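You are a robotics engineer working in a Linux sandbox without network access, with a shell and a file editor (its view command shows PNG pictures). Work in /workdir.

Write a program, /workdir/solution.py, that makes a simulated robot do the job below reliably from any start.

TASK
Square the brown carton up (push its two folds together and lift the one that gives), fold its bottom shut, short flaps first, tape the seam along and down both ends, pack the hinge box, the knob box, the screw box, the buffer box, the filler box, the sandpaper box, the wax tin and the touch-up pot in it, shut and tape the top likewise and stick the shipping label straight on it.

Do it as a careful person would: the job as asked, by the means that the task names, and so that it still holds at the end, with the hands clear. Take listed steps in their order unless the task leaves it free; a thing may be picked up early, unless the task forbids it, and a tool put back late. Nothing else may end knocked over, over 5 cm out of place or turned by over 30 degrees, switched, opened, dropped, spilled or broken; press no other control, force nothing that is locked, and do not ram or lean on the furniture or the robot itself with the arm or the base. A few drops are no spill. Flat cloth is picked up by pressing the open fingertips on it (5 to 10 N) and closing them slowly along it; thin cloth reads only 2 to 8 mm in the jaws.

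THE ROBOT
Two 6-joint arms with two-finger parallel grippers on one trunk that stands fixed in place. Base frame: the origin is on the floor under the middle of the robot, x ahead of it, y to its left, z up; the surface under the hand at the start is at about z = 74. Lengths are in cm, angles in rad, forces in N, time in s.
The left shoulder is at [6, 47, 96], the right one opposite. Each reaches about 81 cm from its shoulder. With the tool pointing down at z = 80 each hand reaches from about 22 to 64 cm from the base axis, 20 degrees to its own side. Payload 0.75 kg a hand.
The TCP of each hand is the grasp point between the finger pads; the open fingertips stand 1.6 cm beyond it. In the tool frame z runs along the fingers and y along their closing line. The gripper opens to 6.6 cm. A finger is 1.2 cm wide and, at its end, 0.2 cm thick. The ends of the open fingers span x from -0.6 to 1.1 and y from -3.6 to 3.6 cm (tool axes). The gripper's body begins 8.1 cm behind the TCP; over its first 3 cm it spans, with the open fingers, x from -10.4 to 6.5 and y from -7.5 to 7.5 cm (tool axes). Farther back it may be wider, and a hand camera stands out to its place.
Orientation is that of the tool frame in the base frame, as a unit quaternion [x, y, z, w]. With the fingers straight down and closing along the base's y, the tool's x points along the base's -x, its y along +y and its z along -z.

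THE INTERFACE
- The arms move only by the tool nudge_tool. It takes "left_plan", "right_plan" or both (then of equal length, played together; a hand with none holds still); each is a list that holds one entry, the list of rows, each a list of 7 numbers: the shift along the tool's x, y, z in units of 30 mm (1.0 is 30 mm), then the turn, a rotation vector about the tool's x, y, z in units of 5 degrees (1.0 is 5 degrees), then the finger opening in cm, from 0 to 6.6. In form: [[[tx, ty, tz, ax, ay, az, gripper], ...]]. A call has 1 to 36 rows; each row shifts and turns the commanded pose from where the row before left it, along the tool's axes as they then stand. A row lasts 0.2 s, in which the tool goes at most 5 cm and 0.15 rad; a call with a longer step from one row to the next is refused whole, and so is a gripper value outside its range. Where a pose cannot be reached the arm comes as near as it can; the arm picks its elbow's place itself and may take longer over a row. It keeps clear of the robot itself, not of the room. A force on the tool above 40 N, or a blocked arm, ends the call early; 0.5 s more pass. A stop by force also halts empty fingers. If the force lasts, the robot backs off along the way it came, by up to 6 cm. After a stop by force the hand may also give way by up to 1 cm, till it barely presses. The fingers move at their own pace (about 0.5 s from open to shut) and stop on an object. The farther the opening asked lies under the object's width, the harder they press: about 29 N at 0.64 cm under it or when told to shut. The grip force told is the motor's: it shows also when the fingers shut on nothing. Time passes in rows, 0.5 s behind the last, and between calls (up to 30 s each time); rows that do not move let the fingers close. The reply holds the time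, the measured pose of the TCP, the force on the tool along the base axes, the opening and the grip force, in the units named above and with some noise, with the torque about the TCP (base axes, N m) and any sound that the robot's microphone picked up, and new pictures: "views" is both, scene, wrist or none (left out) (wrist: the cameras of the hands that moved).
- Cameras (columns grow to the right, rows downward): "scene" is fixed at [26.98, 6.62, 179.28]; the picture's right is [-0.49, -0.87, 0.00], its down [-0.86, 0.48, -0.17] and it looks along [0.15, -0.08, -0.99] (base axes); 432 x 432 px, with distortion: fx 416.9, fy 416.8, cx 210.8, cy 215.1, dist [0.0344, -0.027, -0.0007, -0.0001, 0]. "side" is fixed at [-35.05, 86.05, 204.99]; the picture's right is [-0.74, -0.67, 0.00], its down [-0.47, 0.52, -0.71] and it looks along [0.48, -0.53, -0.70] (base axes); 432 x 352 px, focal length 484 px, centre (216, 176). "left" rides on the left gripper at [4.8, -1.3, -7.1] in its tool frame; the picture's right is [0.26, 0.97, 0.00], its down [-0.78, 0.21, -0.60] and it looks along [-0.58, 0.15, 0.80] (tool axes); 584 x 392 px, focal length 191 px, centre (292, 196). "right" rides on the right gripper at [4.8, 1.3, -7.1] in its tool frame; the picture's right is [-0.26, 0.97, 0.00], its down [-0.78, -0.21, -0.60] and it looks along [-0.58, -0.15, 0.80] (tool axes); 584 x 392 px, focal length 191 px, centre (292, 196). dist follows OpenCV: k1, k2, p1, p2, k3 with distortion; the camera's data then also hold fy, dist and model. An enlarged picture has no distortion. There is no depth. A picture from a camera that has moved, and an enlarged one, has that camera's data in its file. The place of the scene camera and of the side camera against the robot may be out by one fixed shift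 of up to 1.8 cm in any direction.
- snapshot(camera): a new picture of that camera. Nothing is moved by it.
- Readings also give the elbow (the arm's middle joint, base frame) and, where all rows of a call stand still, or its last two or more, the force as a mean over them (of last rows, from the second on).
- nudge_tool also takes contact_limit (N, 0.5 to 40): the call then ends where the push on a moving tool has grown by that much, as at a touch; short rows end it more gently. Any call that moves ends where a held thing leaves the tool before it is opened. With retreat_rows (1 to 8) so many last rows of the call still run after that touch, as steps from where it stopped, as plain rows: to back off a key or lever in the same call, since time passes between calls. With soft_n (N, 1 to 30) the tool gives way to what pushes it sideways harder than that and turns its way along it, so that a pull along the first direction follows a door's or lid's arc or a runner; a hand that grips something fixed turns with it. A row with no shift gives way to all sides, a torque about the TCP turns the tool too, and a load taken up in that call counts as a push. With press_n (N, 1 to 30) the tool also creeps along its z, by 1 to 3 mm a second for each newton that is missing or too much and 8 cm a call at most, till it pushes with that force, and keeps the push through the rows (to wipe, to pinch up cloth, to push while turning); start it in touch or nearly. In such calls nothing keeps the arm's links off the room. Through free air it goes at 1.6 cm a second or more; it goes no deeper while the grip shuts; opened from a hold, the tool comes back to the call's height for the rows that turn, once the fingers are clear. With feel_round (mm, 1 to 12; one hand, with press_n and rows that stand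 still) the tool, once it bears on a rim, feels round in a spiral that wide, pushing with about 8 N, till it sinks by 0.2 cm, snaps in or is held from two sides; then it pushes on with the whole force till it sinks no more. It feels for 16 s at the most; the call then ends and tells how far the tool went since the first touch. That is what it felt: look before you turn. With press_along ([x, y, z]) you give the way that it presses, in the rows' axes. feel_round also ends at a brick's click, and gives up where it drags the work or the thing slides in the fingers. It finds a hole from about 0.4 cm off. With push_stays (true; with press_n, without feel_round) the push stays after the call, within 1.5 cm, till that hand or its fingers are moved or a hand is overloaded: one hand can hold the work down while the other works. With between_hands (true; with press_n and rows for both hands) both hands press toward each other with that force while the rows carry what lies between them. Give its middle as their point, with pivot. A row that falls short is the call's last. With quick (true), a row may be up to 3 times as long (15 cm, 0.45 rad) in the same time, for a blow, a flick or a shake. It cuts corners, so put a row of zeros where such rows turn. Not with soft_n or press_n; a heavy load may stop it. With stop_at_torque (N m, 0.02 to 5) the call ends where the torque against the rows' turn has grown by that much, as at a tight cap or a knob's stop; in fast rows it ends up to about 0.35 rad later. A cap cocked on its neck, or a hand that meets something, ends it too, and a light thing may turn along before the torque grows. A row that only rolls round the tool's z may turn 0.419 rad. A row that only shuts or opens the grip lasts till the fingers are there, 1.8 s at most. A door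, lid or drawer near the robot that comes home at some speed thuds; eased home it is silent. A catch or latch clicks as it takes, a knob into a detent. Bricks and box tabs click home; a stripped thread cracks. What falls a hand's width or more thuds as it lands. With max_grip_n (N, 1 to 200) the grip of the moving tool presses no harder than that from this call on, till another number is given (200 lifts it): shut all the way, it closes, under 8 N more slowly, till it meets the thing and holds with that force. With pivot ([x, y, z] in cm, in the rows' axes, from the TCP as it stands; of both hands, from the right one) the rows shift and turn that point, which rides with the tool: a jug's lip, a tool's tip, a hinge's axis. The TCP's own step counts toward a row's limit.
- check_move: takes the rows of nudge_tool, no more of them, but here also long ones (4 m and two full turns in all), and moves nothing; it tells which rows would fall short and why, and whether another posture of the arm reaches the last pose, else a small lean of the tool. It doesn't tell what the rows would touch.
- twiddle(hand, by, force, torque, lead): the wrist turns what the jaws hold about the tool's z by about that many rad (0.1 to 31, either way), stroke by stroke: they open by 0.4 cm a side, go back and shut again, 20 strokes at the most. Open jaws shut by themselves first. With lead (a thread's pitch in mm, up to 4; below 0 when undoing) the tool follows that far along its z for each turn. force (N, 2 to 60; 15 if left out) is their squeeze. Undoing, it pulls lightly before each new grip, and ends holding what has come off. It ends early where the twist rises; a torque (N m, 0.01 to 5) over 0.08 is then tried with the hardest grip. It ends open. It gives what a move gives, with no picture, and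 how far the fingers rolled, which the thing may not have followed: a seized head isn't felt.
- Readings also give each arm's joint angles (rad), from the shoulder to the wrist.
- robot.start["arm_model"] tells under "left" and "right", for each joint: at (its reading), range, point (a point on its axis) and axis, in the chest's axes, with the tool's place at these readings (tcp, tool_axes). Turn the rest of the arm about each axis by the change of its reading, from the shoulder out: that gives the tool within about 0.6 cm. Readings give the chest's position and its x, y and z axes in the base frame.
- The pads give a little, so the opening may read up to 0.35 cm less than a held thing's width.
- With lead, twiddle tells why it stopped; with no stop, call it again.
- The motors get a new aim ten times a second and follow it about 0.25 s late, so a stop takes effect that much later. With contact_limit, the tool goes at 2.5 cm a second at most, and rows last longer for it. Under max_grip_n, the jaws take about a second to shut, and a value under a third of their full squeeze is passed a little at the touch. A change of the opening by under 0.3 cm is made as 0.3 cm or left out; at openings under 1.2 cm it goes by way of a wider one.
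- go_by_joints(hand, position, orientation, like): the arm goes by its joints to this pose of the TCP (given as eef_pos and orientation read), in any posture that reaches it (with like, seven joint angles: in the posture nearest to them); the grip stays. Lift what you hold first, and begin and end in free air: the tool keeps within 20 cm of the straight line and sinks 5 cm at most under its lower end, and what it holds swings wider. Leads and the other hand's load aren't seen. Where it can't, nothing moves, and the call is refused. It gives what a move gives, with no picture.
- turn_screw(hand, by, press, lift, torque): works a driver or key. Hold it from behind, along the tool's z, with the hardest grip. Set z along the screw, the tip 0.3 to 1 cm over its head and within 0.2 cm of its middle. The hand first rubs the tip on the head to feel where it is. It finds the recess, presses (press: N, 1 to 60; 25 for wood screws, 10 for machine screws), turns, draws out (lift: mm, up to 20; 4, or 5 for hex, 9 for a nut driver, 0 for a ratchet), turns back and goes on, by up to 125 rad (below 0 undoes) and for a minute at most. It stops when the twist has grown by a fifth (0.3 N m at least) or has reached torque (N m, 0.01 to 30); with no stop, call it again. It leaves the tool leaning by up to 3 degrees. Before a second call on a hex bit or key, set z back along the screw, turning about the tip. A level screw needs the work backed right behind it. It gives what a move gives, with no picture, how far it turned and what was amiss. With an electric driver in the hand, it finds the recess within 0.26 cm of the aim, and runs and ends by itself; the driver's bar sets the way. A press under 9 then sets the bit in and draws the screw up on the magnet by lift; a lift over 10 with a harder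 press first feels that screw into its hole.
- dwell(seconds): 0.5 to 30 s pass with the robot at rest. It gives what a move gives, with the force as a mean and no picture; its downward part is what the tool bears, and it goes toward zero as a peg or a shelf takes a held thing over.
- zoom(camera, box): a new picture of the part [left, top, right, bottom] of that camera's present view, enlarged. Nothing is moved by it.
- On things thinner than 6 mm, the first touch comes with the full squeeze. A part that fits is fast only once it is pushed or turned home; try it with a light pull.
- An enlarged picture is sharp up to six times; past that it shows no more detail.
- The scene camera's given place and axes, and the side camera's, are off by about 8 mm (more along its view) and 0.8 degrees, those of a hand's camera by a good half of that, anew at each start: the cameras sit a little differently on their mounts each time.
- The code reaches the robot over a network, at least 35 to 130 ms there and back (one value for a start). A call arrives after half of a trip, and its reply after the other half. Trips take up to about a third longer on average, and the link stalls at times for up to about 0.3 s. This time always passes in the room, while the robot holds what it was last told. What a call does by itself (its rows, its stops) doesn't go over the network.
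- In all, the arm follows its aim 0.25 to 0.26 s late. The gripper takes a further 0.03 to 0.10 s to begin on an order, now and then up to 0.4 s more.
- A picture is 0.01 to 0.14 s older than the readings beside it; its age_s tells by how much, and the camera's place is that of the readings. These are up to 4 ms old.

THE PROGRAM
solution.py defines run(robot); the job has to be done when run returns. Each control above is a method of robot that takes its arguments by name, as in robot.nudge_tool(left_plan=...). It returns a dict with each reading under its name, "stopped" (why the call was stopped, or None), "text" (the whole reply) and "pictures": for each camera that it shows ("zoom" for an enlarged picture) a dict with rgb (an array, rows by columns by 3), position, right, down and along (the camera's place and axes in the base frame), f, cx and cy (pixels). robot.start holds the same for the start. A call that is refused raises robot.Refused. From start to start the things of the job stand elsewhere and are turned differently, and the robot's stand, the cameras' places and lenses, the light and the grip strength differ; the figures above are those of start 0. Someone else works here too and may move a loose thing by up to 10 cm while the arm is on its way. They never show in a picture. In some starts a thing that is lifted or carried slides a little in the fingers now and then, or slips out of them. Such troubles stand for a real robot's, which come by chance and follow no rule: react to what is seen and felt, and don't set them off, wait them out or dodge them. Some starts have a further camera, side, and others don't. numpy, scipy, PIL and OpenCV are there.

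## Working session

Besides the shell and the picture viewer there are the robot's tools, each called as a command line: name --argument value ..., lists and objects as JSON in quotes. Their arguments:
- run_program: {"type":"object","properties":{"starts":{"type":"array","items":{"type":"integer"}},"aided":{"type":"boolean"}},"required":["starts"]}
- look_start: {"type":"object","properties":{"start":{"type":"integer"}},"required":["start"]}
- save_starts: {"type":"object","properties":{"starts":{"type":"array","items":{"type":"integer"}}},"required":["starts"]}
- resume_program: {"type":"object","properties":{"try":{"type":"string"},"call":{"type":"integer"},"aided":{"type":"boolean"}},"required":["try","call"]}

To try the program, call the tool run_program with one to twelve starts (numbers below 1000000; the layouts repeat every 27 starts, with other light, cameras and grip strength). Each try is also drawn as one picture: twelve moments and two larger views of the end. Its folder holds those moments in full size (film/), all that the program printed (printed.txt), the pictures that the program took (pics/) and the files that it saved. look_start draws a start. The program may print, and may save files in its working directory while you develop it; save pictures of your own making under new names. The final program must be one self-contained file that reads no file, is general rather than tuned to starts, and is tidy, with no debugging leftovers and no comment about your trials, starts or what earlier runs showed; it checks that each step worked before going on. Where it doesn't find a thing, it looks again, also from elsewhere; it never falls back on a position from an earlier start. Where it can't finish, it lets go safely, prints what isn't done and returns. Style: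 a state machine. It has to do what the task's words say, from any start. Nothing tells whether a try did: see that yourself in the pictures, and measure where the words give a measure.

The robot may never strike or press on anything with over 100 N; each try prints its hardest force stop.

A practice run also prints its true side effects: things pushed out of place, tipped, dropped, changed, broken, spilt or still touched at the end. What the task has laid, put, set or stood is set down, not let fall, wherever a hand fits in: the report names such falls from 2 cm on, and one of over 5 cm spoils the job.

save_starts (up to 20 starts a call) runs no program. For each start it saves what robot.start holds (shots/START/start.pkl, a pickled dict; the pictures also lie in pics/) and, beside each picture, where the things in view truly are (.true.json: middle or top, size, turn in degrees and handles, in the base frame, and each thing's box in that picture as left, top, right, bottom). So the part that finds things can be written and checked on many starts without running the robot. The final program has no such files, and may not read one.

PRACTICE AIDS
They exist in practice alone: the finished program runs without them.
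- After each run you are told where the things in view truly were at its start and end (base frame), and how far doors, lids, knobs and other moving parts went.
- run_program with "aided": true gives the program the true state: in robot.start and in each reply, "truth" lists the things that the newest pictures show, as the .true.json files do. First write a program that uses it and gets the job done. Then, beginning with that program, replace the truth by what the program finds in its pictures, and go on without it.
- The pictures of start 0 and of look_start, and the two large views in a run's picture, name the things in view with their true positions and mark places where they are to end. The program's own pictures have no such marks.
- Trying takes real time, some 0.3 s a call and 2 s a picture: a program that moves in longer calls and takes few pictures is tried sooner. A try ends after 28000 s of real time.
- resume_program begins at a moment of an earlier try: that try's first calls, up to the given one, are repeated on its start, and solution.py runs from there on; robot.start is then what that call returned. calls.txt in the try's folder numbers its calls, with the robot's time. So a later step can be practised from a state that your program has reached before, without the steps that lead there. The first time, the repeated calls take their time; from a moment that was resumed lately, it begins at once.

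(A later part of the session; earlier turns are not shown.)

```bash
cd /workdir; ls runs/102_start1006/; grep -n "" runs/102_start1006/log.txt | sed -n '1,400p' | grep -A40 "STATE tape 104" | cut -c1-190 | head -70; sed -n 2310,2335p solution.py
```

```text
calls.txt
clutter.pkl
film
film.png
log.txt
pics
printed.txt
solution.py
state.pkl
views.pkl
119:STATE tape 104 t 222
120:105 228 tape:2319 r [49.3 -13.9 119.7] e[0.1 -0.2 -0.6] F[-8 -4 -13] g2.2 G22 T[0.19 -0.06 -0.03]
121:  GUN m0.88 [-0.06 0.1 5.88 -1. ]
122:107 231 tape:2322 l [35.8 -6.1 102.3] e[0.1 0.3 -0.3] F[-3 10 -3] g6.6
123:108 234 tape:2323 l [36. -6.8 93. ] e[0.3 -0.3 2.1] F[-3 -1 20] g6.5
124:109 237 tape:2324 r [59.5 -23.6 108.4] e[-0.1 -0.4 -0.8] F[-12 -3 -8] g2.2 G22 T[0.08 -0.16 -0.06]
125:110 238 dev_lead:2885 r [59.6 -22.4 104.3] e[-0.1 -0.3 -0.8] F[-11 -2 -7] g2.2 G22 T[0.12 -0.17 -0.07]
126:111 240 dev_lead:2885 r [57.8 -20.4 104.3] e[0.4 -0.7 -1.1] F[15 3 -1] g2.2 G22 T[-0.11 -0.22 0.01]
127:  TAPE N 0 0.0 0.00 - 0 . 0.1,-13.8,-4.0,s5 trim [0.48 0.02 0.89] seat [-0.06 0. 5.12 -1. ] m0.89 est [-0.04 -12.3 -3.78]
128:113 242 dev_lead:2885 r [57.3 -20.2 104.6] e[0.5 -1. -1. ] F[16 1 -2] g2.2 G22 T[-0.27 -0.32 0.07]
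129:  TAPE N 0 0.0 0.40 - 0 . -0.1,-13.7,-4.0,s4 trim [0.57 0.02 1.03] seat [-0.12 -0.1 4.5 0. ] m0.90 est [-0.46 -12.15 -3.66]
130:115 244 dev_lead:2885 r [58.1 -19.5 104.7] e[0.6 -1.1 -0.9] F[17 2 -1] g2.2 G22 T[-0.23 -0.33 0.1 ]
131:  TAPE N 0 0.9 0.40 - 0 . 1.1,-13.8,-3.9,s5 trim [0.6 0.02 1.06] seat [-0.06 -0.1 4.62 -0.5 ] m0.89 est [0.74 -12.15 -3.5 ]
132:117 246 dev_lead:2885 r [57. -20.9 104.7] e[0.6 -1.1 -1. ] F[15 1 -2] g2.2 G22 T[-0.23 -0.32 0.06]
133:  TAPE N 0 -0.9 0.40 - 0 . -0.7,-13.8,-3.9,s5 trim [0.67 0.02 1.09] seat [-0.06 -0.08 4.62 -0.25] m0.89 est [-1.13 -12.15 -3.53]
134:119 248 dev_lead:2885 r [58.1 -20.2 105.8] e[0.4 -0.6 -1. ] F[16 4 -1] g2.2 G22 T[-0.11 -0.04 0.09]
135:  TAPE N 1 0.0 0.00 - 0 . 0.5,-13.7,-2.5,s5 trim [0.54 0.02 1.01] seat [0. -0.05 5. -0.25] m0.89 est [0.26 -12.39 -2.38]
136:121 249 dev_lead:2885 r [58. -20.3 106.7] e[0.4 -0.6 -1. ] F[7 1 -5] g2.2 G22 T[0.03 -0.27 -0.05]
137:  TAPE N 2 0.0 0.00 - 0 . 0.1,-13.9,-1.7,s5 trim [0.45 0.02 1.01] seat [0. -0.1 4.75 -0.5 ] m0.89 est [-0.06 -12.28 -1.42]
138:123 251 dev_lead:2885 r [57.8 -20.4 108.2] e[0.3 -0.5 -0.6] F[15 4 2] g2.2 G22 T[-0.1 -0.04 0.15]
139:  TAPE N 3 0.0 0.00 - 0 . 0.3,-13.9,-0.3,s5 trim [0.45 0.02 0.81] seat [0. -0.05 5.25 0. ] m0.89 est [-0.03 -12.44 -0.12]
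140:125 253 dev_lead:2885 r [57.5 -20.4 106.6] e[0.7 -1.1 -0.9] F[16 2 0] g2.2 G22 T[-0.29 -0.29 0.08]
141:  TAPE N 2 0.0 0.40 - 0 . -0.0,-13.8,-2.0,s5 trim [0.52 0.02 0.93] seat [-0.06 -0.08 4.88 -0.5 ] m0.89 est [-0.4 -12.24 -1.58]
142:127 255 dev_lead:2885 r [58.1 -19.6 106.4] e[0.7 -1.1 -1.2] F[17 3 -1] g2.2 G22 T[-0.25 -0.36 0.09]
143:  TAPE N 2 0.9 0.40 - 0 . 0.9,-13.8,-2.1,s5 trim [0.59 0.02 1.14] seat [-0.06 -0.03 4.88 -0.5 ] m0.89 est [0.58 -12.31 -1.86]
144:129 257 dev_lead:2885 r [57. -20.9 106.8] e[0.7 -1. -1. ] F[17 2 -1] g2.2 G22 T[-0.23 -0.33 0.09]
145:  TAPE N 2 -0.9 0.40 - 0 . -0.7,-13.9,-1.9,s4 trim [0.55 0.02 1.16] seat [-0.06 -0.1 4.38 -0.5 ] m0.89 est [-1.17 -12.11 -1.4 ]
146:131 258 dev_lead:2885 r [59.8 -23.5 109.1] e[-0.1 -0.4 -0.9] F[-12 -2 -8] g2.2 G22 T[-0.09 -0.05 -0.08]
147:   skew 5 elbow 49
148:TROUBLE tape 131 the tape does not stick to the end wall [2327]
149:STATE recover 132 t 258
150:133 260 unhand:2590 l [36.1 -6.9 93. ] e[0.3 -0.4 2.2] F[-4 4 16] g6.5
151:134 262 draw_back:1705 l [34.7 -5.6 99.3] e[0.1 0.1 -0.1] F[1 1 -3] g6.6
152:135 263 draw_back:1705 l [34.7 -5.6 105.1] e[0. 0. -0.2] F[0 2 -3] g6.6
153:136 266 park:1690 l [27.7 32.7 109.9] e[-0.3 -0.2 -0.1] F[4 -2 3] g6.6
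154:137 272 return_gun:2351 r [49.6 -41.7 90.9] e[-0. -0.2 -0.9] F[7 1 -6] g2.2 G21
155:138 276 return_gun:2352 r [49.8 -41.5 75.1] e[0.1 0. 0.3] F[-6 -1 13] g2.2 G22
156:139 278 return_gun:2356 r [49.8 -41.3 74.6] e[0.1 0.2 -0.2] F[0 0 3] g5.0
157:140 279 return_gun:2359 r [49.8 -41.3 87.8] e[0.2 0.2 0. ] F[1 0 -5] g5.0
158:  SEE tape gun True m0.97 moved 1.0 err [-1.1 0. ] 0
159:142 284 park:1690 r [28.1 -33.5 109.9] e[0.1 -0.5 -0.1] F[6 2 3] g6.6
        self.taken = self.gun, RIGHT, self.gun_home @ grip
        arm.load = GUN_HANGING.inv() @ GUN
        self.push(right=[grasp + self.gun.pose.R @ vec(-4, 0, up) for up in (12, 18)], speed=1.2)
        self.motion.jaws(rows=4, right=0, max_grip_n=200)
        return "tape"

    def tape(self):
        """Rolls the tape up one end wall, along the seam and down the other, and tears it off on the blade."""
        top, left, gun = self.carton.top, self.arms[LEFT], Taping(self)
        self.travel(RIGHT, gun.tool(vec(0, -9, 9), 5))
        if not gun.watch() or abs(gun.seat[2]) > 11:
            return "return_gun"
        self.travel(LEFT, seam_holder(top, 10), OPEN)
        self.push(left=seam_holder(top, -1.8))
        self.travel(RIGHT, gun.tool(vec(0, -16.5, 0), -17))
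        if not gun.lay(NEAR_END):
            gun.lead(((0, -16.5, 0), -17))
            raise Trouble("the tape does not stick to the end wall")
        gun.climb()

        def make_way():
            self.go(left=[left.goal + 5 * EZ, left.goal + top.R @ vec(3.5, 2, 7), long_pusher(top, LEFT, 90, 3, 3)])
            self.push(left=long_pusher(top, LEFT, 90, -2.8, 3))

        gun.lay(SEAM, make_way)
        gun.skew = plan_skew(top, gun.hanging)
```

```bash
cd /workdir; sed -n 1795,1935p solution.py
```

```text
class Taping:
    """Leads the gun's roller over the carton and presses the tape on centimetre by centimetre. It leaves the roll
    audibly, a length of 2 cm at a time, and only where the roller presses on the seam."""

    def __init__(self, worker):
        self.worker, self.top, self.heard, self.arm = worker, worker.carton.top, worker.motion.heard, worker.arms[RIGHT]
        self.seat, self.hanging, self.skew = np.zeros(4), GUN_HANGING, 0
        self.aside, self.deeper, self.trim = 0.0, 0.0, 0.4 * EZ
        self.lengths, self.silent, self.misses, self.snags, self.broken, self.down = 0, 2, 0, 0, False, 0.0
        self.heard.clear()

    def tool(self, point, lean):
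        """The tool's pose for the roller at this point, skewed so far that the elbow stays bent."""
        for skew in np.arange(self.skew * ramp(lean, 16, 45), 19):
            pose = gun_at(self.top, point + self.aside * EX + self.trim, lean, skew) @ self.hanging
            if postures(RIGHT, pose)[0][0][2] - max(self.arm.offsets[2], 0) > 47:
                break
        return pose

    def lead(self, *way, speed=1.4):
        """Moves the roller through steps of point and lean."""
        self.worker.push(right=[self.tool(vec(*point), lean) for point, lean in way], speed=speed, spin=5)

    def watch(self):
        """Follows the gun as it swings in the fingers; tells whether the camera shows it there."""
        seat, match = fit_held_gun(self.worker.snap(RIGHT), self.seat)
        if match > 0.4:
            self.seat, self.hanging = seat, self.hanging.toward(held_gun(*seat[:3]).inv(), 0.8)
            self.arm.load = self.hanging.inv() @ GUN
        return match > 0.4

    def roller(self, gun):
        """Where the roller is in the carton's top frame, given the gun in the tool's frame."""
        return self.top.inv() @ self.arm.pose @ gun @ ROLLER

    def correct(self, point, share):
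        """Trims the commands by this share of what the roller is off the point."""
        self.trim = np.clip(self.trim + share * (point + self.aside * EX - self.roller(self.hanging.inv())), -2.2, 2.2)

    def press(self, stretch, cm):
        """Presses the roller on so far along the stretch; tells whether a length came off the roll."""
        part = cm / np.linalg.norm(stretch.last - stretch.first)
        point = stretch.first + (stretch.last - stretch.first) * part
        lean = np.interp(part, np.linspace(0, 1, len(stretch.leans)), stretch.leans)
        eased, pressed = point + 0.3 * stretch.normal, point - stretch.normal * stretch.depth * (1 + self.deeper)
        for _ in range(3):
            self.lead((eased, lean), (eased, lean), (pressed, lean), speed=1.5)
            if not cm or self.snagged(stretch, cm) or self.firm_up(stretch) < 0.45 or self.heard["rip"]:
                break
        self.correct(point, 0.5 * (stretch.normal == 0))
        self.watch()
        if self.heard["snap"]:
            self.broken |= self.lengths > 1 and self.down < 1.3
            self.lengths *= self.lengths > 1
        if self.heard["rip"] and stretch is FAR_END:
            self.down = max(self.down, self.depth())
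        self.lengths += bool(self.heard["rip"])
        self.silent = 0 if self.heard["rip"] else self.silent + 1
        self.heard.clear()
        return self.silent == 0

    def snagged(self, stretch, cm):
        """Whether the roller has stayed behind at the near edge, as the torque on the hand tells."""
        return stretch is SEAM and 0 < cm < 8 and self.arm.torque @ self.top.R[:, 0] < -0.45

    def firm_up(self, stretch):
        """Trims the commands so that the roller presses as hard as it should; returns what give the hand lacked."""
        if stretch.give is None:
            return 0
        lack = stretch.give + 0.8 * self.deeper - (self.arm.pose.p - self.arm.goal.p) @ self.top.R @ stretch.normal
        self.trim = np.clip(self.trim - 0.7 * np.clip(lack, -0.5, 1) * stretch.normal, -1.6, 2.2)
        return lack

    def seek(self, stretch, cm):
        """Presses harder and to both sides till the tape sticks."""
        aside, deeper = self.aside, self.deeper
        for shift, more in stretch.retries:
            self.aside, self.deeper = aside + shift, max(deeper, more)
            if self.press(stretch, cm):
                self.misses = 0
                return True
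        self.aside, self.deeper, self.silent, self.misses = aside, deeper, 0, self.misses + 1
        if self.misses > 2 and stretch is not FAR_END:
            raise Trouble("the tape does not stick")
        return False

    def depth(self):
        """How far under the carton's top the roller is."""
        return -self.roller(held_gun(*self.seat))[2]

    def lay(self, stretch, halfway=None):
        """Tapes the stretch, going back where a length is overdue; returns how many lengths it has laid there."""
        length, cm, before = round(np.linalg.norm(stretch.last - stretch.first)), 0, self.lengths
        self.aside, self.deeper = self.aside / 2, 0
        self.lead((stretch.first + 1.2 * stretch.normal, stretch.leans[0]))
        self.correct(stretch.first + 1.2 * stretch.normal, 0.7)
        while cm <= length:
            if halfway and cm > 9:
                halfway = halfway()
            self.press(stretch, cm)
            if self.snagged(stretch, cm):
                self.climb_again(cm)
                continue
            if self.silent > 2:
                back = max(cm - 1, 0)
                cm = back if self.seek(stretch, back) else cm
            if stretch is FAR_END and cm and (self.down > 3.2 or self.depth() > 4.7):
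                break
            cm += 1
        else:
            if self.lengths < stretch.lengths and self.silent:
                self.seek(stretch, length + 0.4)
        return self.lengths - before

    def climb(self, cm=0):
        """Lifts the roller over the near edge, and higher if the edge holds it back."""
        for rise in (0, 3):
            self.lead(((0, -14.8 - rise / 2, rise - 0.5), -18), ((0, -14.5 - rise / 3, rise + 3.3), -10),
                      (SEAM.first + vec(0, cm, 1.2 + rise), SEAM.leans[0]))
            if self.arm.torque @ self.top.R[:, 0] > -0.3:
                return

    def climb_again(self, cm):
        """Takes the carton to stand a little farther on, as the roller has missed its edge."""
        self.snags += 1
        if self.snags > 3:
            raise Trouble("the roller does not get over the edge")
        self.top, self.trim, self.silent = self.top @ Pose(0.8 * EY), np.maximum(self.trim, (-2.2, -2.2, 0.8)), 0
        self.climb(cm)

    def tear_off(self):
        """Tips the blade onto the tape till it parts."""
        for lean in (50, 43, 36, 29, 22):
            self.lead(((0.5, 12.4, -2.8), lean), speed=0.8)
            if self.heard["snap"]:
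                return


# ---------------------------------------------------------------- the job

STEPS = ("squaring the carton", "shutting the bottom", "taping the bottom", "turning the carton over",
```

```bash
cd /workdir; grep -n "TAPE N\|STATE\|skew" runs/102_start1006/log.txt | sed -n '/STATE tape 159/,$p' | cut -c1-150 | head -50; for s in 1015 1033 2001; do echo $s; grep "TAPE N" runs/102_start$s/log.txt | cut -c1-140; done; grep -n "^NEAR_END\|^SEAM\|^FAR_END" -A2 solution.py; grep -n "class Stretch" -A14 solution.py
```

```text
177:STATE tape 159 t 312
185:  TAPE N 0 0.0 0.00 - 0 . -0.3,-14.0,-4.3,s3 trim [0.51 0.25 0.73] seat [0.12 -0.05 3. 1. ] m0.91 est [-0.52 -13.02 -4.2 ]
187:  TAPE N 0 0.0 0.40 - 0 . 0.0,-13.9,-4.5,s3 trim [0.62 0.25 0.92] seat [0.12 -0.08 3. 3. ] m0.90 est [-0.36 -13.04 -4.36]
189:  TAPE N 0 0.9 0.40 - 0 . 1.2,-14.0,-4.4,s3 trim [0.65 0.25 1.02] seat [0.31 -0.1 3.12 3. ] m0.91 est [0.76 -13.18 -4.34]
191:  TAPE N 0 -0.9 0.40 - 0 . -0.9,-13.8,-4.0,s3 trim [0.72 0.25 0.99] seat [0.44 -0.08 2.88 2.5 ] m0.90 est [-1.23 -12.99 -4. ]
193:  TAPE N 1 0.0 0.00 - 0 . 0.2,-14.1,-3.1,s3 trim [0.73 0.25 1.08] seat [0.44 -0.05 2.88 0.5 ] m0.91 est [-0.17 -13.04 -2.8 ]
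195:  TAPE N 2 0.0 0.00 - 0 . 0.4,-13.9,-1.9,s3 trim [0.73 0.25 1.1 ] seat [0.56 -0. 3.38 0.5 ] m0.90 est [-0.02 -13.22 -1.79]
197:  TAPE N 3 0.0 0.00 - 0 . -0.0,-13.9,-0.8,s3 trim [0.77 0.25 1.18] seat [0.56 -0.03 3.38 0.25] m0.89 est [-0.25 -13.12 -0.72]
199:  TAPE N 2 0.0 0.40 - 0 . 0.2,-13.9,-2.0,s3 trim [0.72 0.25 1.19] seat [0.62 -0.07 3. 2.75] m0.90 est [-0.2 -13.08 -1.99]
201:  TAPE N 2 0.9 0.40 - 0 . 0.9,-13.9,-2.1,s3 trim [0.74 0.25 1.19] seat [0.75 -0.02 3.25 2.75] m0.90 est [0.75 -13.25 -2.08]
203:  TAPE N 2 -0.9 0.40 - 0 . -0.6,-14.0,-2.3,s3 trim [0.73 0.25 1.2 ] seat [0.81 -0.07 3.38 2.75] m0.90 est [-0.99 -12.99 -2.03]
205:   skew 5 elbow 48
207:STATE recover 187 t 348
218:STATE assess 197 t 374
224:STATE fetch_gun 205 t 383
233:STATE tape 212 t 400
241:  TAPE N 0 0.0 0.00 - 0 . -0.5,-13.9,-4.2,s1 trim [0.59 0.1 0.82] seat [0.75 -0. 1.25 1. ] m0.92 est [-0.68 -12.96 -4.43]
243:  TAPE N 0 0.0 0.40 - 0 . -0.0,-13.8,-3.9,s2 trim [0.64 0.1 0.85] seat [0.75 -0. 1.75 2.75] m0.92 est [-0.12 -13.03 -4.12]
245:  TAPE N 0 0.9 0.40 - 0 . 0.9,-14.0,-3.8,s2 trim [0.68 0.1 0.89] seat [0.81 0.02 1.88 2.75] m0.92 est [0.77 -13.07 -4.11]
247:  TAPE N 0 -0.9 0.40 RIP 1 . -1.0,-13.9,-3.8,s2 trim [0.7 0.1 0.82] seat [0.88 0.02 2. 2.75] m0.92 est [-0.98 -13.06 -3.87]
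249:  TAPE N 1 -0.9 0.40 - 1 . -0.9,-13.8,-2.8,s2 trim [0.6 0.1 0.85] seat [0.94 0.02 2.12 2.75] m0.91 est [-0.8 -13. -3.09]
251:  TAPE N 2 -0.9 0.40 RIP 2 . -1.3,-13.9,-1.9,s2 trim [0.65 0.1 0.91] seat [1. 0.02 2. 2.75] m0.91 est [-1.2 -12.91 -2.13]
253:  TAPE N 3 -0.9 0.40 - 2 . -0.9,-13.9,-0.9,s2 trim [0.59 0.1 0.93] seat [1.12 0.05 1.75 2.75] m0.91 est [-1.08 -13.03 -1.12]
310:   skew 2 elbow 64
312:   skew 2 elbow 58
314:   skew 2 elbow 67
317:   skew 2 elbow 69
320:   skew 2 elbow 72
323:   skew 2 elbow 73
326:   skew 2 elbow 73
328:   skew 2 elbow 74
331:   skew 2 elbow 81
333:   skew 2 elbow 84
335:   skew 1 elbow 86
337:   skew 1 elbow 88
1015
  TAPE N 0 0.0 0.00 RIP 1 . -0.0,-13.9,-4.3,s0 trim [0.24 0.13 1. ] seat [0. -0.07 0.5 2.25] m0.94 est [-0.55 -13.62 -3.96]
  TAPE N 1 0.0 0.00 - 1 . 0.3,-13.8,-3.1,s2 trim [0.34 0.13 0.97] seat [0.12 -0.05 1.5 2.5 ] m0.94 est [-0.07 -13.75 -2.98]
  TAPE N 2 0.0 0.00 - 1 . 0.1,-13.8,-2.3,s1 trim [0.41 0.13 1.04] seat [0.19 -0.02 1.12 2. ] m0.94 est [-0.39 -13.63 -2.04]
  TAPE N 3 0.0 0.00 - 1 . 0.0,-13.7,-1.2,s1 trim [0.46 0.13 1.09] seat [0.19 -0.02 1.38 2. ] m0.92 est [-0.23 -13.66 -0.94]
  TAPE N 2 0.0 0.40 - 1 . 0.1,-13.9,-2.6,s1 trim [0.48 0.13 1.11] seat [0.12 -0.02 1. 4.25] m0.92 est [-0.35 -13.63 -2.13]
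  TAPE N 2 0.9 0.40 - 1 . 1.4,-14.0,-2.9,s2 trim [0.44 0.13 1.17] seat [0.5 -0.02 1.75 5.25] m0.93 est [1.03 -13.79 -2.77]
  TAPE N 2 -0.9 0.40 - 1 . -1.0,-13.8,-2.7,s0 trim [0.5 0.13 1.19] seat [0.5 -0.02 0.5 4.25] m0.93 est [-1.6 -13.5 -2.22]
1033
  TAPE N 0 0.0 0.00 RIP 1 . 0.2,-14.1,-4.3,s6 trim [0.38 0.01 0.79] seat [-0.19 -0.08 5.88 -2.5 ] m0.86 est [-0.26 -12.05 -3.4 ]
  TAPE N 1 0.0 0.00 RIP 2 . 0.2,-13.9,-3.1,s6 trim [0.45 0.01 0.93] seat [-0.25 -0.1 6. -2.25] m0.86 est [-0.18 -12.05 -2.32]
  TAPE N 2 0.0 0.00 - 2 . 0.1,-14.1,-2.1,s6 trim [0.47 0.01 1.02] seat [-0.19 -0.1 6.12 -2. ] m0.87 est [-0.14 -12.08 -1.38]
  TAPE N 3 0.0 0.00 - 2 . -0.2,-13.9,-0.8,s6 trim [0.57 0.01 1.02] seat [-0.25 -0.12 6.25 -2. ] m0.86 est [-0.33 -12.11 -0.09]
2001
  TAPE N 0 0.0 0.00 RIP 1 . 0.1,-13.8,-4.0,s2 trim [0.52 0.11 0.73] seat [0. -0.02 2. 2. ] m0.91 est [-0.55 -13.66 -4.18]
  TAPE N 1 0.0 0.00 - 1 . 0.3,-13.8,-2.9,s2 trim [0.67 0.11 0.88] seat [0. -0.02 1.75 1.5 ] m0.90 est [-0.49 -13.43 -3.04]
  TAPE N 2 0.0 0.00 - 1 . 0.5,-13.9,-1.8,s2 trim [0.66 0.11 1. ] seat [0. -0.05 1.75 1.75] m0.90 est [-0.18 -13.53 -2.02]
  TAPE N 3 0.0 0.00 - 1 . 0.5,-13.9,-0.8,s2 trim [0.54 0.11 1.04] seat [0. 0. 1.75 1.75] m0.90 est [0.03 -13.63 -0.88]
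  TAPE N 2 0.0 0.40 - 1 . 0.5,-13.8,-2.0,s2 trim [0.53 0.11 1. ] seat [0.06 -0.08 2.12 4. ] m0.90 est [-0.03 -13.48 -2.09]
  TAPE N 2 0.9 0.40 - 1 . 1.1,-13.9,-2.1,s2 trim [0.53 0.11 0.95] seat [0.19 -0.08 1.88 4.25] m0.90 est [0.65 -13.65 -2.19]
  TAPE N 2 -0.9 0.40 - 1 . -0.5,-13.7,-2.1,s2 trim [0.54 0.11 0.94] seat [0.31 -0.05 1.88 4. ] m0.90 est [-1.11 -13.58 -2.24]
1352:NEAR_END = Stretch(vec(-0.1, -13.9, -3.5), vec(-0.2, -13.9, -0.5), -EY, 2.1, None, (-20, -20), 2, RETRIES)
1353:SEAM = Stretch(vec(0, -12.3, 1.1), vec(0.4, 10.4, 1.15), EZ, 0.9, 0.2, (-12, -12, -5, 16), 14, RETRIES)
1354:FAR_END = Stretch(vec(0.6, 13.5, 0.4), vec(0.6, 13.5, -3.6), EY, 1.9, 1.05, (66, 66), 16, RETRIES[:1])
1355-
1356-
```

```bash
cd /workdir; grep -n "^RETRIES" solution.py; for s in 1015 1033 2001 1005 1014 1032 2002; do echo $s; grep -B1 "TAPE N" runs/102_start$s/log.txt | grep -v "^--" | head -6 | cut -c1-125; done; echo 1006; grep -B1 "TAPE N" runs/102_start1006/log.txt | grep -v "^--" | sed -n '21,28p;41,54p' | cut -c1-125
```

```text
1351:RETRIES = ((0, 0.4), (0.9, 0.4), (-0.9, 0.4))
1015
146 324 dev_lead:2885 r [54.6 -19.9 104.8] e[0.8 -0.7 -1. ] F[14 1 -2] g2.2 G21 T[-0.25 -0.33 0.11] heard: rip
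  TAPE N 0 0.0 0.00 RIP 1 . -0.0,-13.9,-4.3,s0 trim [0.24 0.13 1. ] seat [0. -0.07 0.5 2.25] m0.94 est [-0.55 -13.62 -3.96]
148 326 dev_lead:2885 r [54.7 -20. 106. ] e[0.8 -0.8 -0.8] F[15 1 0] g2.2 G22 T[-0.26 -0.31 0.11]
  TAPE N 1 0.0 0.00 - 1 . 0.3,-13.8,-3.1,s2 trim [0.34 0.13 0.97] seat [0.12 -0.05 1.5 2.5 ] m0.94 est [-0.07 -13.75 -2.98]
150 328 dev_lead:2885 r [54.8 -20. 106.8] e[0.8 -0.8 -1. ] F[14 1 0] g2.2 G21 T[-0.34 -0.23 0.12]
  TAPE N 2 0.0 0.00 - 1 . 0.1,-13.8,-2.3,s1 trim [0.41 0.13 1.04] seat [0.19 -0.02 1.12 2. ] m0.94 est [-0.39 -13.63 -2.04]
1033
138 300 dev_lead:2885 r [57.6 -20.9 104.3] e[0.5 -0.8 -0.9] F[16 2 -2] g2.2 G32 T[-0.22 -0.28 0.03] heard: rip
  TAPE N 0 0.0 0.00 RIP 1 . 0.2,-14.1,-4.3,s6 trim [0.38 0.01 0.79] seat [-0.19 -0.08 5.88 -2.5 ] m0.86 est [-0.26 -12.05 -3.
140 302 dev_lead:2885 r [57.6 -20.8 105.3] e[0.4 -0.7 -1. ] F[16 2 -1] g2.2 G32 T[-0.22 -0.27 0.01] heard: rip
  TAPE N 1 0.0 0.00 RIP 2 . 0.2,-13.9,-3.1,s6 trim [0.45 0.01 0.93] seat [-0.25 -0.1 6. -2.25] m0.86 est [-0.18 -12.05 -2.32]
142 304 dev_lead:2885 r [57.7 -20.7 106.4] e[0.5 -0.7 -1.1] F[15 2 0] g2.2 G32 T[-0.17 -0.22 0.07]
  TAPE N 2 0.0 0.00 - 2 . 0.1,-14.1,-2.1,s6 trim [0.47 0.01 1.02] seat [-0.19 -0.1 6.12 -2. ] m0.87 est [-0.14 -12.08 -1.38]
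2001
131 266 dev_lead:2885 r [54.4 -20.5 104.6] e[0.5 -1.2 -0.8] F[13 1 -2] g2.2 G20 T[-0.3 -0.36 0.11] heard: rip
  TAPE N 0 0.0 0.00 RIP 1 . 0.1,-13.8,-4.0,s2 trim [0.52 0.11 0.73] seat [0. -0.02 2. 2. ] m0.91 est [-0.55 -13.66 -4.18]
133 268 dev_lead:2885 r [54.6 -20.3 105.6] e[0.5 -1.1 -0.9] F[13 0 -3] g2.2 G20 T[-0.26 -0.3 0.12]
  TAPE N 1 0.0 0.00 - 1 . 0.3,-13.8,-2.9,s2 trim [0.67 0.11 0.88] seat [0. -0.02 1.75 1.5 ] m0.90 est [-0.49 -13.43 -3.04]
135 269 dev_lead:2885 r [54.8 -20. 106.7] e[0.6 -1. -1. ] F[15 0 -2] g2.2 G20 T[-0.26 -0.4 0.05]
  TAPE N 2 0.0 0.00 - 1 . 0.5,-13.9,-1.8,s2 trim [0.66 0.11 1. ] seat [0. -0.05 1.75 1.75] m0.90 est [-0.18 -13.53 -2.02]
1005
168 356 dev_lead:2885 r [56.7 -21.1 104.6] e[0.5 -1. -0.7] F[14 -1 -2] g2.2 G33 T[-0.31 -0.43 0.07] heard: rip
  TAPE N 0 0.0 0.00 RIP 1 . 0.1,-13.9,-4.2,s-0 trim [0.52 -0.03 0.61] seat [0.25 0. -0.25 0.75] m0.92 est [-0.43 -13.07 -4.23
170 358 dev_lead:2885 r [57.1 -21.1 105.6] e[0.6 -0.9 -1.1] F[14 0 -2] g2.2 G33 T[-0.22 -0.33 0.07]
  TAPE N 1 0.0 0.00 - 1 . 0.1,-13.8,-3.1,s-0 trim [0.56 -0.03 0.84] seat [0.31 0.03 -0.12 1. ] m0.92 est [-0.19 -13.21 -3.24]
172 360 dev_lead:2885 r [57.1 -20.9 106.9] e[0.7 -0.8 -1. ] F[13 0 -1] g2.2 G33 T[-0.28 -0.24 0.1 ]
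  TAPE N 2 0.0 0.00 - 1 . 0.5,-13.8,-1.8,s0 trim [0.47 -0.03 0.95] seat [0.31 0.05 0.12 1.25] m0.92 est [0.1 -13.32 -1.98]
1014
130 293 dev_lead:2885 r [56.8 -20.5 104.8] e[0.8 -1.2 -0.7] F[15 -1 -2] g2.2 G33 T[-0.49 -0.54 0.11] heard: rip
  TAPE N 0 0.0 0.00 RIP 1 . -0.7,-13.9,-4.0,s0 trim [0.39 0.04 0.86] seat [-0.06 -0.02 0.38 0.5 ] m0.92 est [-1.27 -13.7 -3.7
132 294 dev_lead:2885 r [57. -20.4 105.6] e[0.8 -1.2 -1. ] F[16 0 -2] g2.2 G33 T[-0.37 -0.59 0.03] heard: rip
  TAPE N 1 0.0 0.00 RIP 2 . 0.4,-14.0,-3.1,s0 trim [0.52 0.04 1.03] seat [-0.06 0. 0.38 1. ] m0.92 est [-0.54 -13.83 -2.99]
134 296 dev_lead:2885 r [57. -20.4 106.8] e[0.7 -1.2 -1. ] F[16 -1 -2] g2.2 G33 T[-0.48 -0.57 0.05]
  TAPE N 2 0.0 0.00 - 2 . 0.4,-13.7,-1.9,s2 trim [0.62 0.04 1.13] seat [0. -0.02 1.5 1.75] m0.92 est [-0.05 -13.92 -2.05]
1032
142 306 dev_lead:2885 r [58.1 -20.2 104.1] e[0.5 -1. -1.2] F[16 0 -1] g2.2 G33 T[-0.32 -0.35 0.07] heard: rip
  TAPE N 0 0.0 0.00 RIP 1 . -0.0,-13.7,-4.1,s2 trim [0.6 0.06 0.9 ] seat [-0.19 0. 1.62 -0.75] m0.92 est [-0.62 -12.57 -3.92]
144 308 dev_lead:2885 r [58.3 -20. 105.4] e[0.5 -0.9 -1.1] F[16 0 -1] g2.2 G32 T[-0.27 -0.28 0.12]
  TAPE N 1 0.0 0.00 - 1 . 0.2,-13.9,-2.8,s2 trim [0.65 0.06 1.06] seat [-0.19 -0.02 2.38 0. ] m0.91 est [-0.01 -12.83 -2.8 ]
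146 310 dev_lead:2885 r [58.3 -19.9 106.5] e[0.5 -0.7 -1.2] F[16 1 -1] g2.2 G32 T[-0.2 -0.25 0.12] heard: rip
  TAPE N 2 0.0 0.00 RIP 2 . 0.0,-13.9,-1.8,s2 trim [0.65 0.06 1.16] seat [-0.19 -0.02 2.38 0. ] m0.91 est [-0.13 -12.75 -1.7 
2002
140 304 dev_lead:2885 r [54.5 -19.9 104.6] e[0.7 -0.9 -0.8] F[14 -1 -2] g2.2 G21 T[-0.28 -0.4 0.06]
  TAPE N 0 0.0 0.00 - 0 . 0.3,-13.9,-4.1,s1 trim [0.4 0.26 0.79] seat [0. 0. 0.75 2.25] m0.90 est [-0.29 -13.62 -4.29]
142 306 dev_lead:2885 r [54.1 -19.4 104.9] e[0.8 -1. -0.7] F[14 0 -2] g2.3 G20 T[-0.27 -0.47 0.06] heard: rip
  TAPE N 0 0.0 0.40 RIP 1 . 0.4,-13.9,-4.2,s1 trim [0.43 0.26 0.9 ] seat [0.06 -0.05 0.62 4.5 ] m0.91 est [-0.2 -13.71 -4.42]
144 308 dev_lead:2885 r [54.1 -19.3 106. ] e[0.8 -0.8 -0.7] F[14 -1 -1] g2.3 G21 T[-0.32 -0.46 0.07] heard: rip
  TAPE N 1 0.0 0.40 RIP 2 . 0.6,-14.0,-3.3,s1 trim [0.35 0.26 0.94] seat [0.12 -0.05 0.75 4.5 ] m0.91 est [0.05 -13.66 -3.34]
1006
166 330 dev_lead:2885 r [57.3 -19.7 104.4] e[0.7 -1.1 -0.9] F[16 1 -2] g2.2 G23 T[-0.31 -0.31 0.12]
  TAPE N 0 0.0 0.00 - 0 . -0.3,-14.0,-4.3,s3 trim [0.51 0.25 0.73] seat [0.12 -0.05 3. 1. ] m0.91 est [-0.52 -13.02 -4.2 ]
168 331 dev_lead:2885 r [56.8 -19.2 104.7] e[0.6 -1.1 -0.9] F[16 2 -2] g2.3 G22 T[-0.32 -0.44 0.04]
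  TAPE N 0 0.0 0.40 - 0 . 0.0,-13.9,-4.5,s3 trim [0.62 0.25 0.92] seat [0.12 -0.08 3. 3. ] m0.90 est [-0.36 -13.04 -4.36]
170 333 dev_lead:2885 r [57.6 -18.4 104.8] e[0.8 -1.2 -1. ] F[16 1 -1] g2.3 G22 T[-0.29 -0.41 0.06]
  TAPE N 0 0.9 0.40 - 0 . 1.2,-14.0,-4.4,s3 trim [0.65 0.25 1.02] seat [0.31 -0.1 3.12 3. ] m0.91 est [0.76 -13.18 -4.34]
172 336 dev_lead:2885 r [56.5 -20. 105.2] e[0.7 -1.2 -0.8] F[14 1 -1] g2.3 G22 T[-0.28 -0.41 0.09]
  TAPE N 0 -0.9 0.40 - 0 . -0.9,-13.8,-4.0,s3 trim [0.72 0.25 0.99] seat [0.44 -0.08 2.88 2.5 ] m0.90 est [-1.23 -12.99 -4. ]
219 417 dev_lead:2885 r [56.9 -20.1 104.8] e[0.5 -1. -0.9] F[15 1 -2] g2.2 G22 T[-0.23 -0.3 0.03]
  TAPE N 0 0.0 0.00 - 0 . -0.5,-13.9,-4.2,s1 trim [0.59 0.1 0.82] seat [0.75 -0. 1.25 1. ] m0.92 est [-0.68 -12.96 -4.43]
221 419 dev_lead:2885 r [56.5 -19.7 105.5] e[0.6 -1.1 -0.8] F[14 1 -2] g2.2 G22 T[-0.27 -0.38 0.1 ]
  TAPE N 0 0.0 0.40 - 0 . -0.0,-13.8,-3.9,s2 trim [0.64 0.1 0.85] seat [0.75 -0. 1.75 2.75] m0.92 est [-0.12 -13.03 -4.12]
223 421 dev_lead:2885 r [57.2 -19. 105.5] e[0.6 -1.1 -0.8] F[16 2 -1] g2.2 G22 T[-0.28 -0.36 0.08]
  TAPE N 0 0.9 0.40 - 0 . 0.9,-14.0,-3.8,s2 trim [0.68 0.1 0.89] seat [0.81 0.02 1.88 2.75] m0.92 est [0.77 -13.07 -4.11]
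225 423 dev_lead:2885 r [56.1 -20.4 105.8] e[0.6 -1.1 -0.6] F[14 2 -2] g2.2 G22 T[-0.27 -0.35 0.08] heard: rip
  TAPE N 0 -0.9 0.40 RIP 1 . -1.0,-13.9,-3.8,s2 trim [0.7 0.1 0.82] seat [0.88 0.02 2. 2.75] m0.92 est [-0.98 -13.06 -3.87]
227 426 dev_lead:2885 r [56.2 -20.2 106.6] e[0.7 -0.9 -0.8] F[14 1 -1] g2.2 G22 T[-0.27 -0.32 0.11]
  TAPE N 1 -0.9 0.40 - 1 . -0.9,-13.8,-2.8,s2 trim [0.6 0.1 0.85] seat [0.94 0.02 2.12 2.75] m0.91 est [-0.8 -13. -3.09]
229 428 dev_lead:2885 r [56. -20.4 107.6] e[0.6 -1. -0.9] F[15 2 -1] g2.2 G22 T[-0.3 -0.31 0.1 ] heard: rip
  TAPE N 2 -0.9 0.40 RIP 2 . -1.3,-13.9,-1.9,s2 trim [0.65 0.1 0.91] seat [1. 0.02 2. 2.75] m0.91 est [-1.2 -12.91 -2.13]
231 430 dev_lead:2885 r [56.1 -20.4 108.8] e[0.7 -1. -0.9] F[15 1 -1] g2.2 G22 T[-0.27 -0.34 0.13]
  TAPE N 3 -0.9 0.40 - 2 . -0.9,-13.9,-0.9,s2 trim [0.59 0.1 0.93] seat [1.12 0.05 1.75 2.75] m0.91 est [-1.08 -13.03 -1.12]
```

```bash
cd /workdir; grep -n -i "truth\|open(\|pickle\|imwrite\|\.save(\|debug\|dev_\|TODO\|run 1[0-9]\|start [0-9]" solution.py | head; grep -n "print(" solution.py; python -m pyflakes solution.py 2>/dev/null | head; awk 'length>120' solution.py | wc -l; sed -n 1,25p solution.py; tail -45 solution.py; cp solution.py solution_run103.py
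```

```text
2634:        print(f"{clock:.0f} s: {state}")
2638:            print(f"{state}: {trouble}")
2640:    print("Not done: " + ", ".join(job.undone) if job.undone else "The carton is packed, sealed and labelled.")
43
"""Square up, tape, pack, seal and label the brown carton. Lengths in cm, base frame."""
import re
from collections import Counter, namedtuple
from copy import copy
from functools import lru_cache, partial
from itertools import product

import cv2
import numpy as np
from scipy import ndimage
from scipy.spatial import cKDTree
from scipy.spatial.transform import Rotation

LEFT, RIGHT = "left", "right"
SIDE = {LEFT: -1, RIGHT: 1}
TABLE = 74.0
TIP = 1.6
OPEN = 6.6


class Trouble(Exception):
    """A step that could not be done or did not work."""


class NoWay(Trouble):
            if thing is self.gun:
                self.return_gun()
            else:
                self.put_down(thing, holder, grasp, thing.pose)
        self.park(*SIDE)

    def recover(self):
        """After trouble: frees the hands and finds out anew where things are."""
        if self.clutter is None:
            return "survey"
        self.unhand()
        while self.lost:
            self.locate(self.lost[0])
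            self.lost.pop(0)
        if self.carton is not None:
            return "assess"
        self.locate(self.blank)
        return "clear"

    def give_up(self):
        """Lets go safely."""
        if self.clutter is not None:
            self.unhand()
        return "done"


MOST_VISITS = {"survey": 2, "clear": 12, "fetch_gun": 14, "tape": 12, "pack": 40, "assess": 16, "recover": 14, "give_up": 3}
MOST_SECONDS = 1600


def run(robot):
    job, state, visits = Job(robot), "survey", Counter()
    while state != "done":
        visits[state] += 1
        clock = job.motion.reply["clock"]
        if visits[state] > MOST_VISITS.get(state, 8) or state == "recover" and clock > MOST_SECONDS:
            state = "done" if state == "give_up" else "give_up"
            continue
        print(f"{clock:.0f} s: {state}")
        try:
            state = getattr(job, state)()
        except (Trouble, robot.Refused) as trouble:
            print(f"{state}: {trouble}")
            state = state if state == "give_up" else "recover"
    print("Not done: " + ", ".join(job.undone) if job.undone else "The carton is packed, sealed and labelled.")
```

run_program --starts '[3004,3013,2997,3003,3009,3010,3011,3012,3015,3017,3021,3023]'

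```text
start 3004: the program ran to its end; ended at 1086 s after 582 calls; force stops 0; side effects: none; picture: runs/103_start3004/film.png
truly, at the start (base frame, cm): brown carton middle [42.2, 0.3, 74.2], turned -74.0 degrees; hinge box middle [41.7, 24.3, 75.8], turned -117.0 degrees; brown carton inside top [38.0, -0.9, 82.8], turned -74.0 degrees; knob box middle [33.5, 30.2, 76.0], turned -86.0 degrees; screw box middle [66.4, 22.1, 75.4], turned -13.0 degrees; buffer box middle [65.8, 11.8, 75.1], turned 99.0 degrees; filler box middle [61.5, 36.7, 75.1], turned -67.0 degrees; sandpaper box middle [33.3, 37.8, 75.2], turned 0.0 degrees; wax tin middle [55.0, 18.7, 75.3], turned 58.0 degrees; touch-up pot middle [53.1, 27.0, 76.0], turned 51.0 degrees; shipping label middle [72.3, -22.3, 81.5], turned -75.0 degrees; brown carton front bottom flap middle [33.2, -2.3, 74.2], turned to 0.0 degrees (shut 90.0, open 0.0); brown carton back bottom flap middle [37.9, -18.6, 75.2], turned to 0.0 degrees (shut 90.0, open 0.0); brown carton left bottom flap middle [32.6, 1.2, 74.9], turned to 0.0 degrees (shut 90.0, open 0.0); brown carton back wall middle [46.9, -16.0, 75.2], turned to 178.0 degrees (shut 90.0, open 0.0); brown carton left wall middle [41.3, 3.7, 74.9], turned to 2.0 degrees (shut 90.0, open 0.0)
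truly, at the end (base frame, cm): hinge box middle [41.8, -5.3, 76.3], turned 147.0 degrees; brown carton inside top [39.3, -8.2, 74.8], turned -36.0 degrees; knob box middle [37.1, -11.6, 76.3], turned 145.0 degrees; screw box middle [34.5, -1.1, 76.1], turned 141.0 degrees; buffer box middle [36.3, -10.9, 79.4], turned -35.0 degrees; filler box middle [31.3, -7.1, 75.8], turned -40.0 degrees; sandpaper box middle [43.0, -15.5, 76.0], turned -40.0 degrees; wax tin middle [48.5, -10.7, 76.0], turned 125.0 degrees; touch-up pot middle [41.3, -5.0, 80.1], turned 1.0 degrees; shipping label middle [41.4, -4.9, 84.6], turned -123.0 degrees; end rail middle [44.0, 47.5, 84.3], turned -90.0 degrees; brown carton back top flap middle [36.9, -11.8, 84.3], turned to 89.7 degrees (shut 90.0, open 0.0); brown carton back wall middle [34.4, -15.3, 79.2], turned to 90.6 degrees (shut 90.0, open 0.0); pin hinge middle [35.5, 44.7, 76.0], turned -90.0 degrees; brown carton right top flap middle [45.7, -12.8, 83.9], turned to 90.0 degrees (shut 90.0, open 0.0); middle rail middle [50.5, 47.5, 84.3], turned -90.0 degrees
truly, parts that move: brown carton front bottom flap turns from 90 (shut) to 0 (open) degrees: 0 at the start, -1.1 to 90.7 on the way, 90 at the end; brown carton back bottom flap turns from 90 (shut) to 0 (open) degrees: 0 at the start, -2.5 to 90.6 on the way, 90.3 at the end; brown carton left bottom flap turns from 90 (shut) to 0 (open) degrees: 0 at the start, 0 to 172 on the way, 89.7 at the end; brown carton back wall turns from 90 (shut) to 0 (open) degrees: 178 at the start, 45 to 178 on the way, 90.6 at the end; brown carton left wall turns from 90 (shut) to 0 (open) degrees: 2 at the start, 2 to 91 on the way, 89.4 at the end; brown carton right bottom flap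 turns from 90 (shut) to 0 (open) degrees: -0 at the start, -0 to 172 on the way, 89.8 at the end; brown carton right wall turns from 90 (shut) to 0 (open) degrees: 2 at the start, 2 to 135 on the way, 89.4 at the end; brown carton right top flap turns from 90 (shut) to 0 (open) degrees: -0 at the start, -0 to 139.6 on the way, 90 at the end
0 s: survey
20 s: clear
38 s: clear
38 s: open_up
92 s: assess
102 s: stand
135 s: fold_short
176 s: fold_long
208 s: fetch_gun
226 s: tape
322 s: return_gun
340 s: check_seam
352 s: turn_over
410 s: pack
442 s: pack
478 s: pack
517 s: pack
555 s: pack
595 s: pack
630 s: pack
pack: stopped in row 5 (left hand): the held thing left the tool; the commanded pose is now the measured one
648 s: recover
658 s: assess
667 s: pack
699 s: pack
740 s: pack
765 s: pack
774 s: fold_short
827 s: fold_long
863 s: fetch_gun
879 s: tape
973 s: return_gun
990 s: check_seam
1000 s: take_label
1024 s: lay_label
1048 s: press_label
1079 s: finish
The carton is packed, sealed and labelled.

start 3013: the program ran to its end; ended at 1078 s after 568 calls; force stops 0; side effects: none; picture: runs/103_start3013/film.png
truly, at the start (base frame, cm): brown carton middle [41.0, 6.5, 74.2], turned -90.0 degrees; hinge box middle [37.0, 22.6, 75.8], turned 178.0 degrees; brown carton inside top [36.5, 6.5, 82.8], turned -90.0 degrees; knob box middle [37.1, 32.0, 76.0], turned 6.0 degrees; screw box middle [62.1, 19.1, 75.4], turned -79.0 degrees; buffer box middle [48.1, 25.7, 75.1], turned -146.0 degrees; filler box middle [59.9, 10.2, 75.1], turned 68.0 degrees; sandpaper box middle [44.3, 43.3, 75.2], turned -147.0 degrees; wax tin middle [61.0, 30.0, 75.3], turned -62.0 degrees; touch-up pot middle [58.3, 44.8, 76.0], turned 82.0 degrees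; shipping label middle [65.5, -18.0, 81.5], turned -90.0 degrees; end rail middle [39.0, 52.5, 84.3], turned -90.0 degrees; middle rail middle [45.5, 52.5, 84.3], turned -90.0 degrees; end rail middle [52.0, 52.5, 84.3], turned -90.0 degrees; pin hinge middle [30.5, 49.7, 76.0], turned -90.0 degrees; brown carton left wall middle [41.0, 10.0, 74.9], turned to 2.0 degrees (shut 90.0, open 0.0)
truly, at the end (base frame, cm): brown carton middle [40.9, -1.4, 79.2], turned -36.0 degrees; hinge box middle [38.0, -5.6, 76.1], turned -35.0 degrees; brown carton inside top [35.7, -8.4, 74.8], turned -36.0 degrees; knob box middle [33.7, -11.4, 76.3], turned -125.0 degrees; screw box middle [33.5, -11.5, 79.7], turned -36.0 degrees; buffer box middle [45.2, -10.7, 75.8], turned -37.0 degrees; filler box middle [39.9, -16.3, 75.8], turned 139.0 degrees; sandpaper box middle [26.8, -7.4, 76.0], turned -48.0 degrees; wax tin middle [30.9, -1.0, 76.0], turned 154.0 degrees; touch-up pot middle [37.6, -5.7, 79.9], turned -42.0 degrees; shipping label middle [38.3, -4.4, 84.5], turned -124.0 degrees; brown carton back top flap middle [33.3, -12.0, 84.3], turned to 89.7 degrees (shut 90.0, open 0.0); end rail middle [39.0, 52.5, 84.3], turned -90.0 degrees; brown carton back wall middle [30.7, -15.5, 79.2], turned to 90.8 degrees (shut 90.0, open 0.0); brown carton right top flap middle [42.1, -13.2, 83.9], turned to 90.0 degrees (shut 90.0, open 0.0); middle rail middle [45.5, 52.5, 84.3], turned -90.0 degrees
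truly, parts that move: brown carton left wall turns from 90 (shut) to 0 (open) degrees: 2 at the start, 2 to 92.7 on the way, 89.2 at the end; brown carton left bottom flap turns from 90 (shut) to 0 (open) degrees: 0 at the start, 0 to 172 on the way, 89.7 at the end; brown carton back bottom flap turns from 90 (shut) to 0 (open) degrees: 0 at the start, -2.5 to 90.7 on the way, 90.3 at the end; brown carton right bottom flap turns from 90 (shut) to 0 (open) degrees: -0 at the start, -0 to 172 on the way, 89.8 at the end; brown carton front bottom flap turns from 90 (shut) to 0 (open) degrees: 0 at the start, 0 to 90.5 on the way, 90 at the end; brown carton back wall turns from 90 (shut) to 0 (open) degrees: 178 at the start, 45 to 178 on the way, 90.8 at the end; brown carton left top flap turns from 90 (shut) to 0 (open) degrees: 0 at the start, 0 to 139.7 on the way, 90 at the end; brown carton front top flap turns from 90 (shut) to 0 (open) degrees: 0 at the start, -0.7 to 90.3 on the way, 90.3 at the end
0 s: survey
21 s: clear
90 s: clear
90 s: open_up
142 s: assess
151 s: stand
187 s: fold_short
229 s: fold_long
265 s: fetch_gun
283 s: tape
391 s: return_gun
409 s: check_seam
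420 s: turn_over
477 s: pack
512 s: pack
541 s: pack
575 s: pack
604 s: pack
640 s: pack
687 s: pack
719 s: pack
751 s: pack
761 s: fold_short
814 s: fold_long
850 s: fetch_gun
870 s: tape
966 s: return_gun
983 s: check_seam
994 s: take_label
1018 s: lay_label
1041 s: press_label
1070 s: finish
The carton is packed, sealed and labelled.

start 2997: the program ran to its end; ended at 1080 s after 570 calls; force stops 0; side effects: none; picture: runs/103_start2997/film.png
truly, at the start (base frame, cm): brown carton middle [41.0, -13.5, 74.2], turned -90.0 degrees; hinge box middle [32.4, 3.3, 75.8], turned 84.0 degrees; brown carton inside top [36.5, -13.5, 82.8], turned -90.0 degrees; knob box middle [61.9, 24.4, 76.0], turned -104.0 degrees; screw box middle [50.0, 20.0, 75.4], turned 102.0 degrees; buffer box middle [42.2, 18.4, 75.1], turned 163.0 degrees; filler box middle [48.0, 10.0, 75.1], turned -100.0 degrees; sandpaper box middle [31.8, 15.8, 75.2], turned -106.0 degrees; wax tin middle [60.7, 8.6, 75.3], turned -54.0 degrees; touch-up pot middle [63.3, -11.2, 76.0], turned 9.0 degrees; shipping label middle [65.5, -38.0, 81.5], turned -90.0 degrees; end rail middle [39.0, 32.5, 84.3], turned -90.0 degrees; middle rail middle [45.5, 32.5, 84.3], turned -90.0 degrees; end rail middle [52.0, 32.5, 84.3], turned -90.0 degrees; pin hinge middle [30.5, 29.7, 76.0], turned -90.0 degrees; rail rack middle [45.5, 32.5, 75.4], turned -90.0 degrees
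truly, at the end (base frame, cm): hinge box middle [39.1, -5.7, 76.3], turned -34.0 degrees; brown carton inside top [36.8, -8.4, 74.8], turned -34.0 degrees; knob box middle [34.7, -11.6, 76.3], turned -125.0 degrees; screw box middle [34.8, -11.3, 79.7], turned -35.0 degrees; buffer box middle [32.0, -1.2, 75.8], turned 143.0 degrees; filler box middle [28.5, -6.9, 75.8], turned 146.0 degrees; wax tin middle [42.3, -16.2, 76.0], turned -31.0 degrees; touch-up pot middle [38.9, -5.0, 80.1], turned -42.0 degrees; shipping label middle [39.2, -4.8, 84.5], turned -122.0 degrees; end rail middle [39.0, 32.5, 84.3], turned -90.0 degrees; middle rail middle [45.5, 32.5, 84.3], turned -90.0 degrees; brown carton back top flap middle [34.4, -12.1, 84.3], turned to 89.8 degrees (shut 90.0, open 0.0); pin hinge middle [30.5, 29.7, 76.0], turned -90.0 degrees; end rail middle [52.0, 32.5, 84.3], turned -90.0 degrees; brown carton back wall middle [32.0, -15.7, 79.2], turned to 90.7 degrees (shut 90.0, open 0.0); hinge block middle [30.5, 33.5, 75.0], turned -90.0 degrees
truly, parts that move: brown carton left bottom flap turns from 90 (shut) to 0 (open) degrees: 0 at the start, 0 to 172 on the way, 89.7 at the end; brown carton front bottom flap turns from 90 (shut) to 0 (open) degrees: 0 at the start, -1.3 to 90.7 on the way, 90 at the end; brown carton left wall turns from 90 (shut) to 0 (open) degrees: 2 at the start, 2 to 93 on the way, 89.3 at the end; brown carton right bottom flap turns from 90 (shut) to 0 (open) degrees: -0 at the start, -0 to 172 on the way, 89.8 at the end; brown carton right wall turns from 90 (shut) to 0 (open) degrees: 2 at the start, 2 to 135 on the way, 89.3 at the end; brown carton back top flap turns from 90 (shut) to 0 (open) degrees: 0 at the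 start, -0.1 to 90.1 on the way, 89.8 at the end; brown carton right top flap turns from 90 (shut) to 0 (open) degrees: -0 at the start, -0 to 139.6 on the way, 90 at the end; brown carton left top flap turns from 90 (shut) to 0 (open) degrees: 0 at the start, 0 to 143.9 on the way, 90 at the end
0 s: survey
20 s: clear
71 s: clear
71 s: open_up
122 s: assess
132 s: stand
164 s: fold_short
203 s: fold_long
238 s: fetch_gun
265 s: tape
368 s: return_gun
391 s: check_seam
404 s: turn_over
464 s: pack
502 s: pack
536 s: pack
563 s: pack
588 s: pack
616 s: pack
645 s: pack
686 s: pack
720 s: pack
731 s: fold_short
786 s: fold_long
822 s: fetch_gun
848 s: tape
957 s: return_gun
981 s: check_seam
995 s: take_label
1017 s: lay_label
1040 s: press_label
1073 s: finish
The carton is packed, sealed and labelled.

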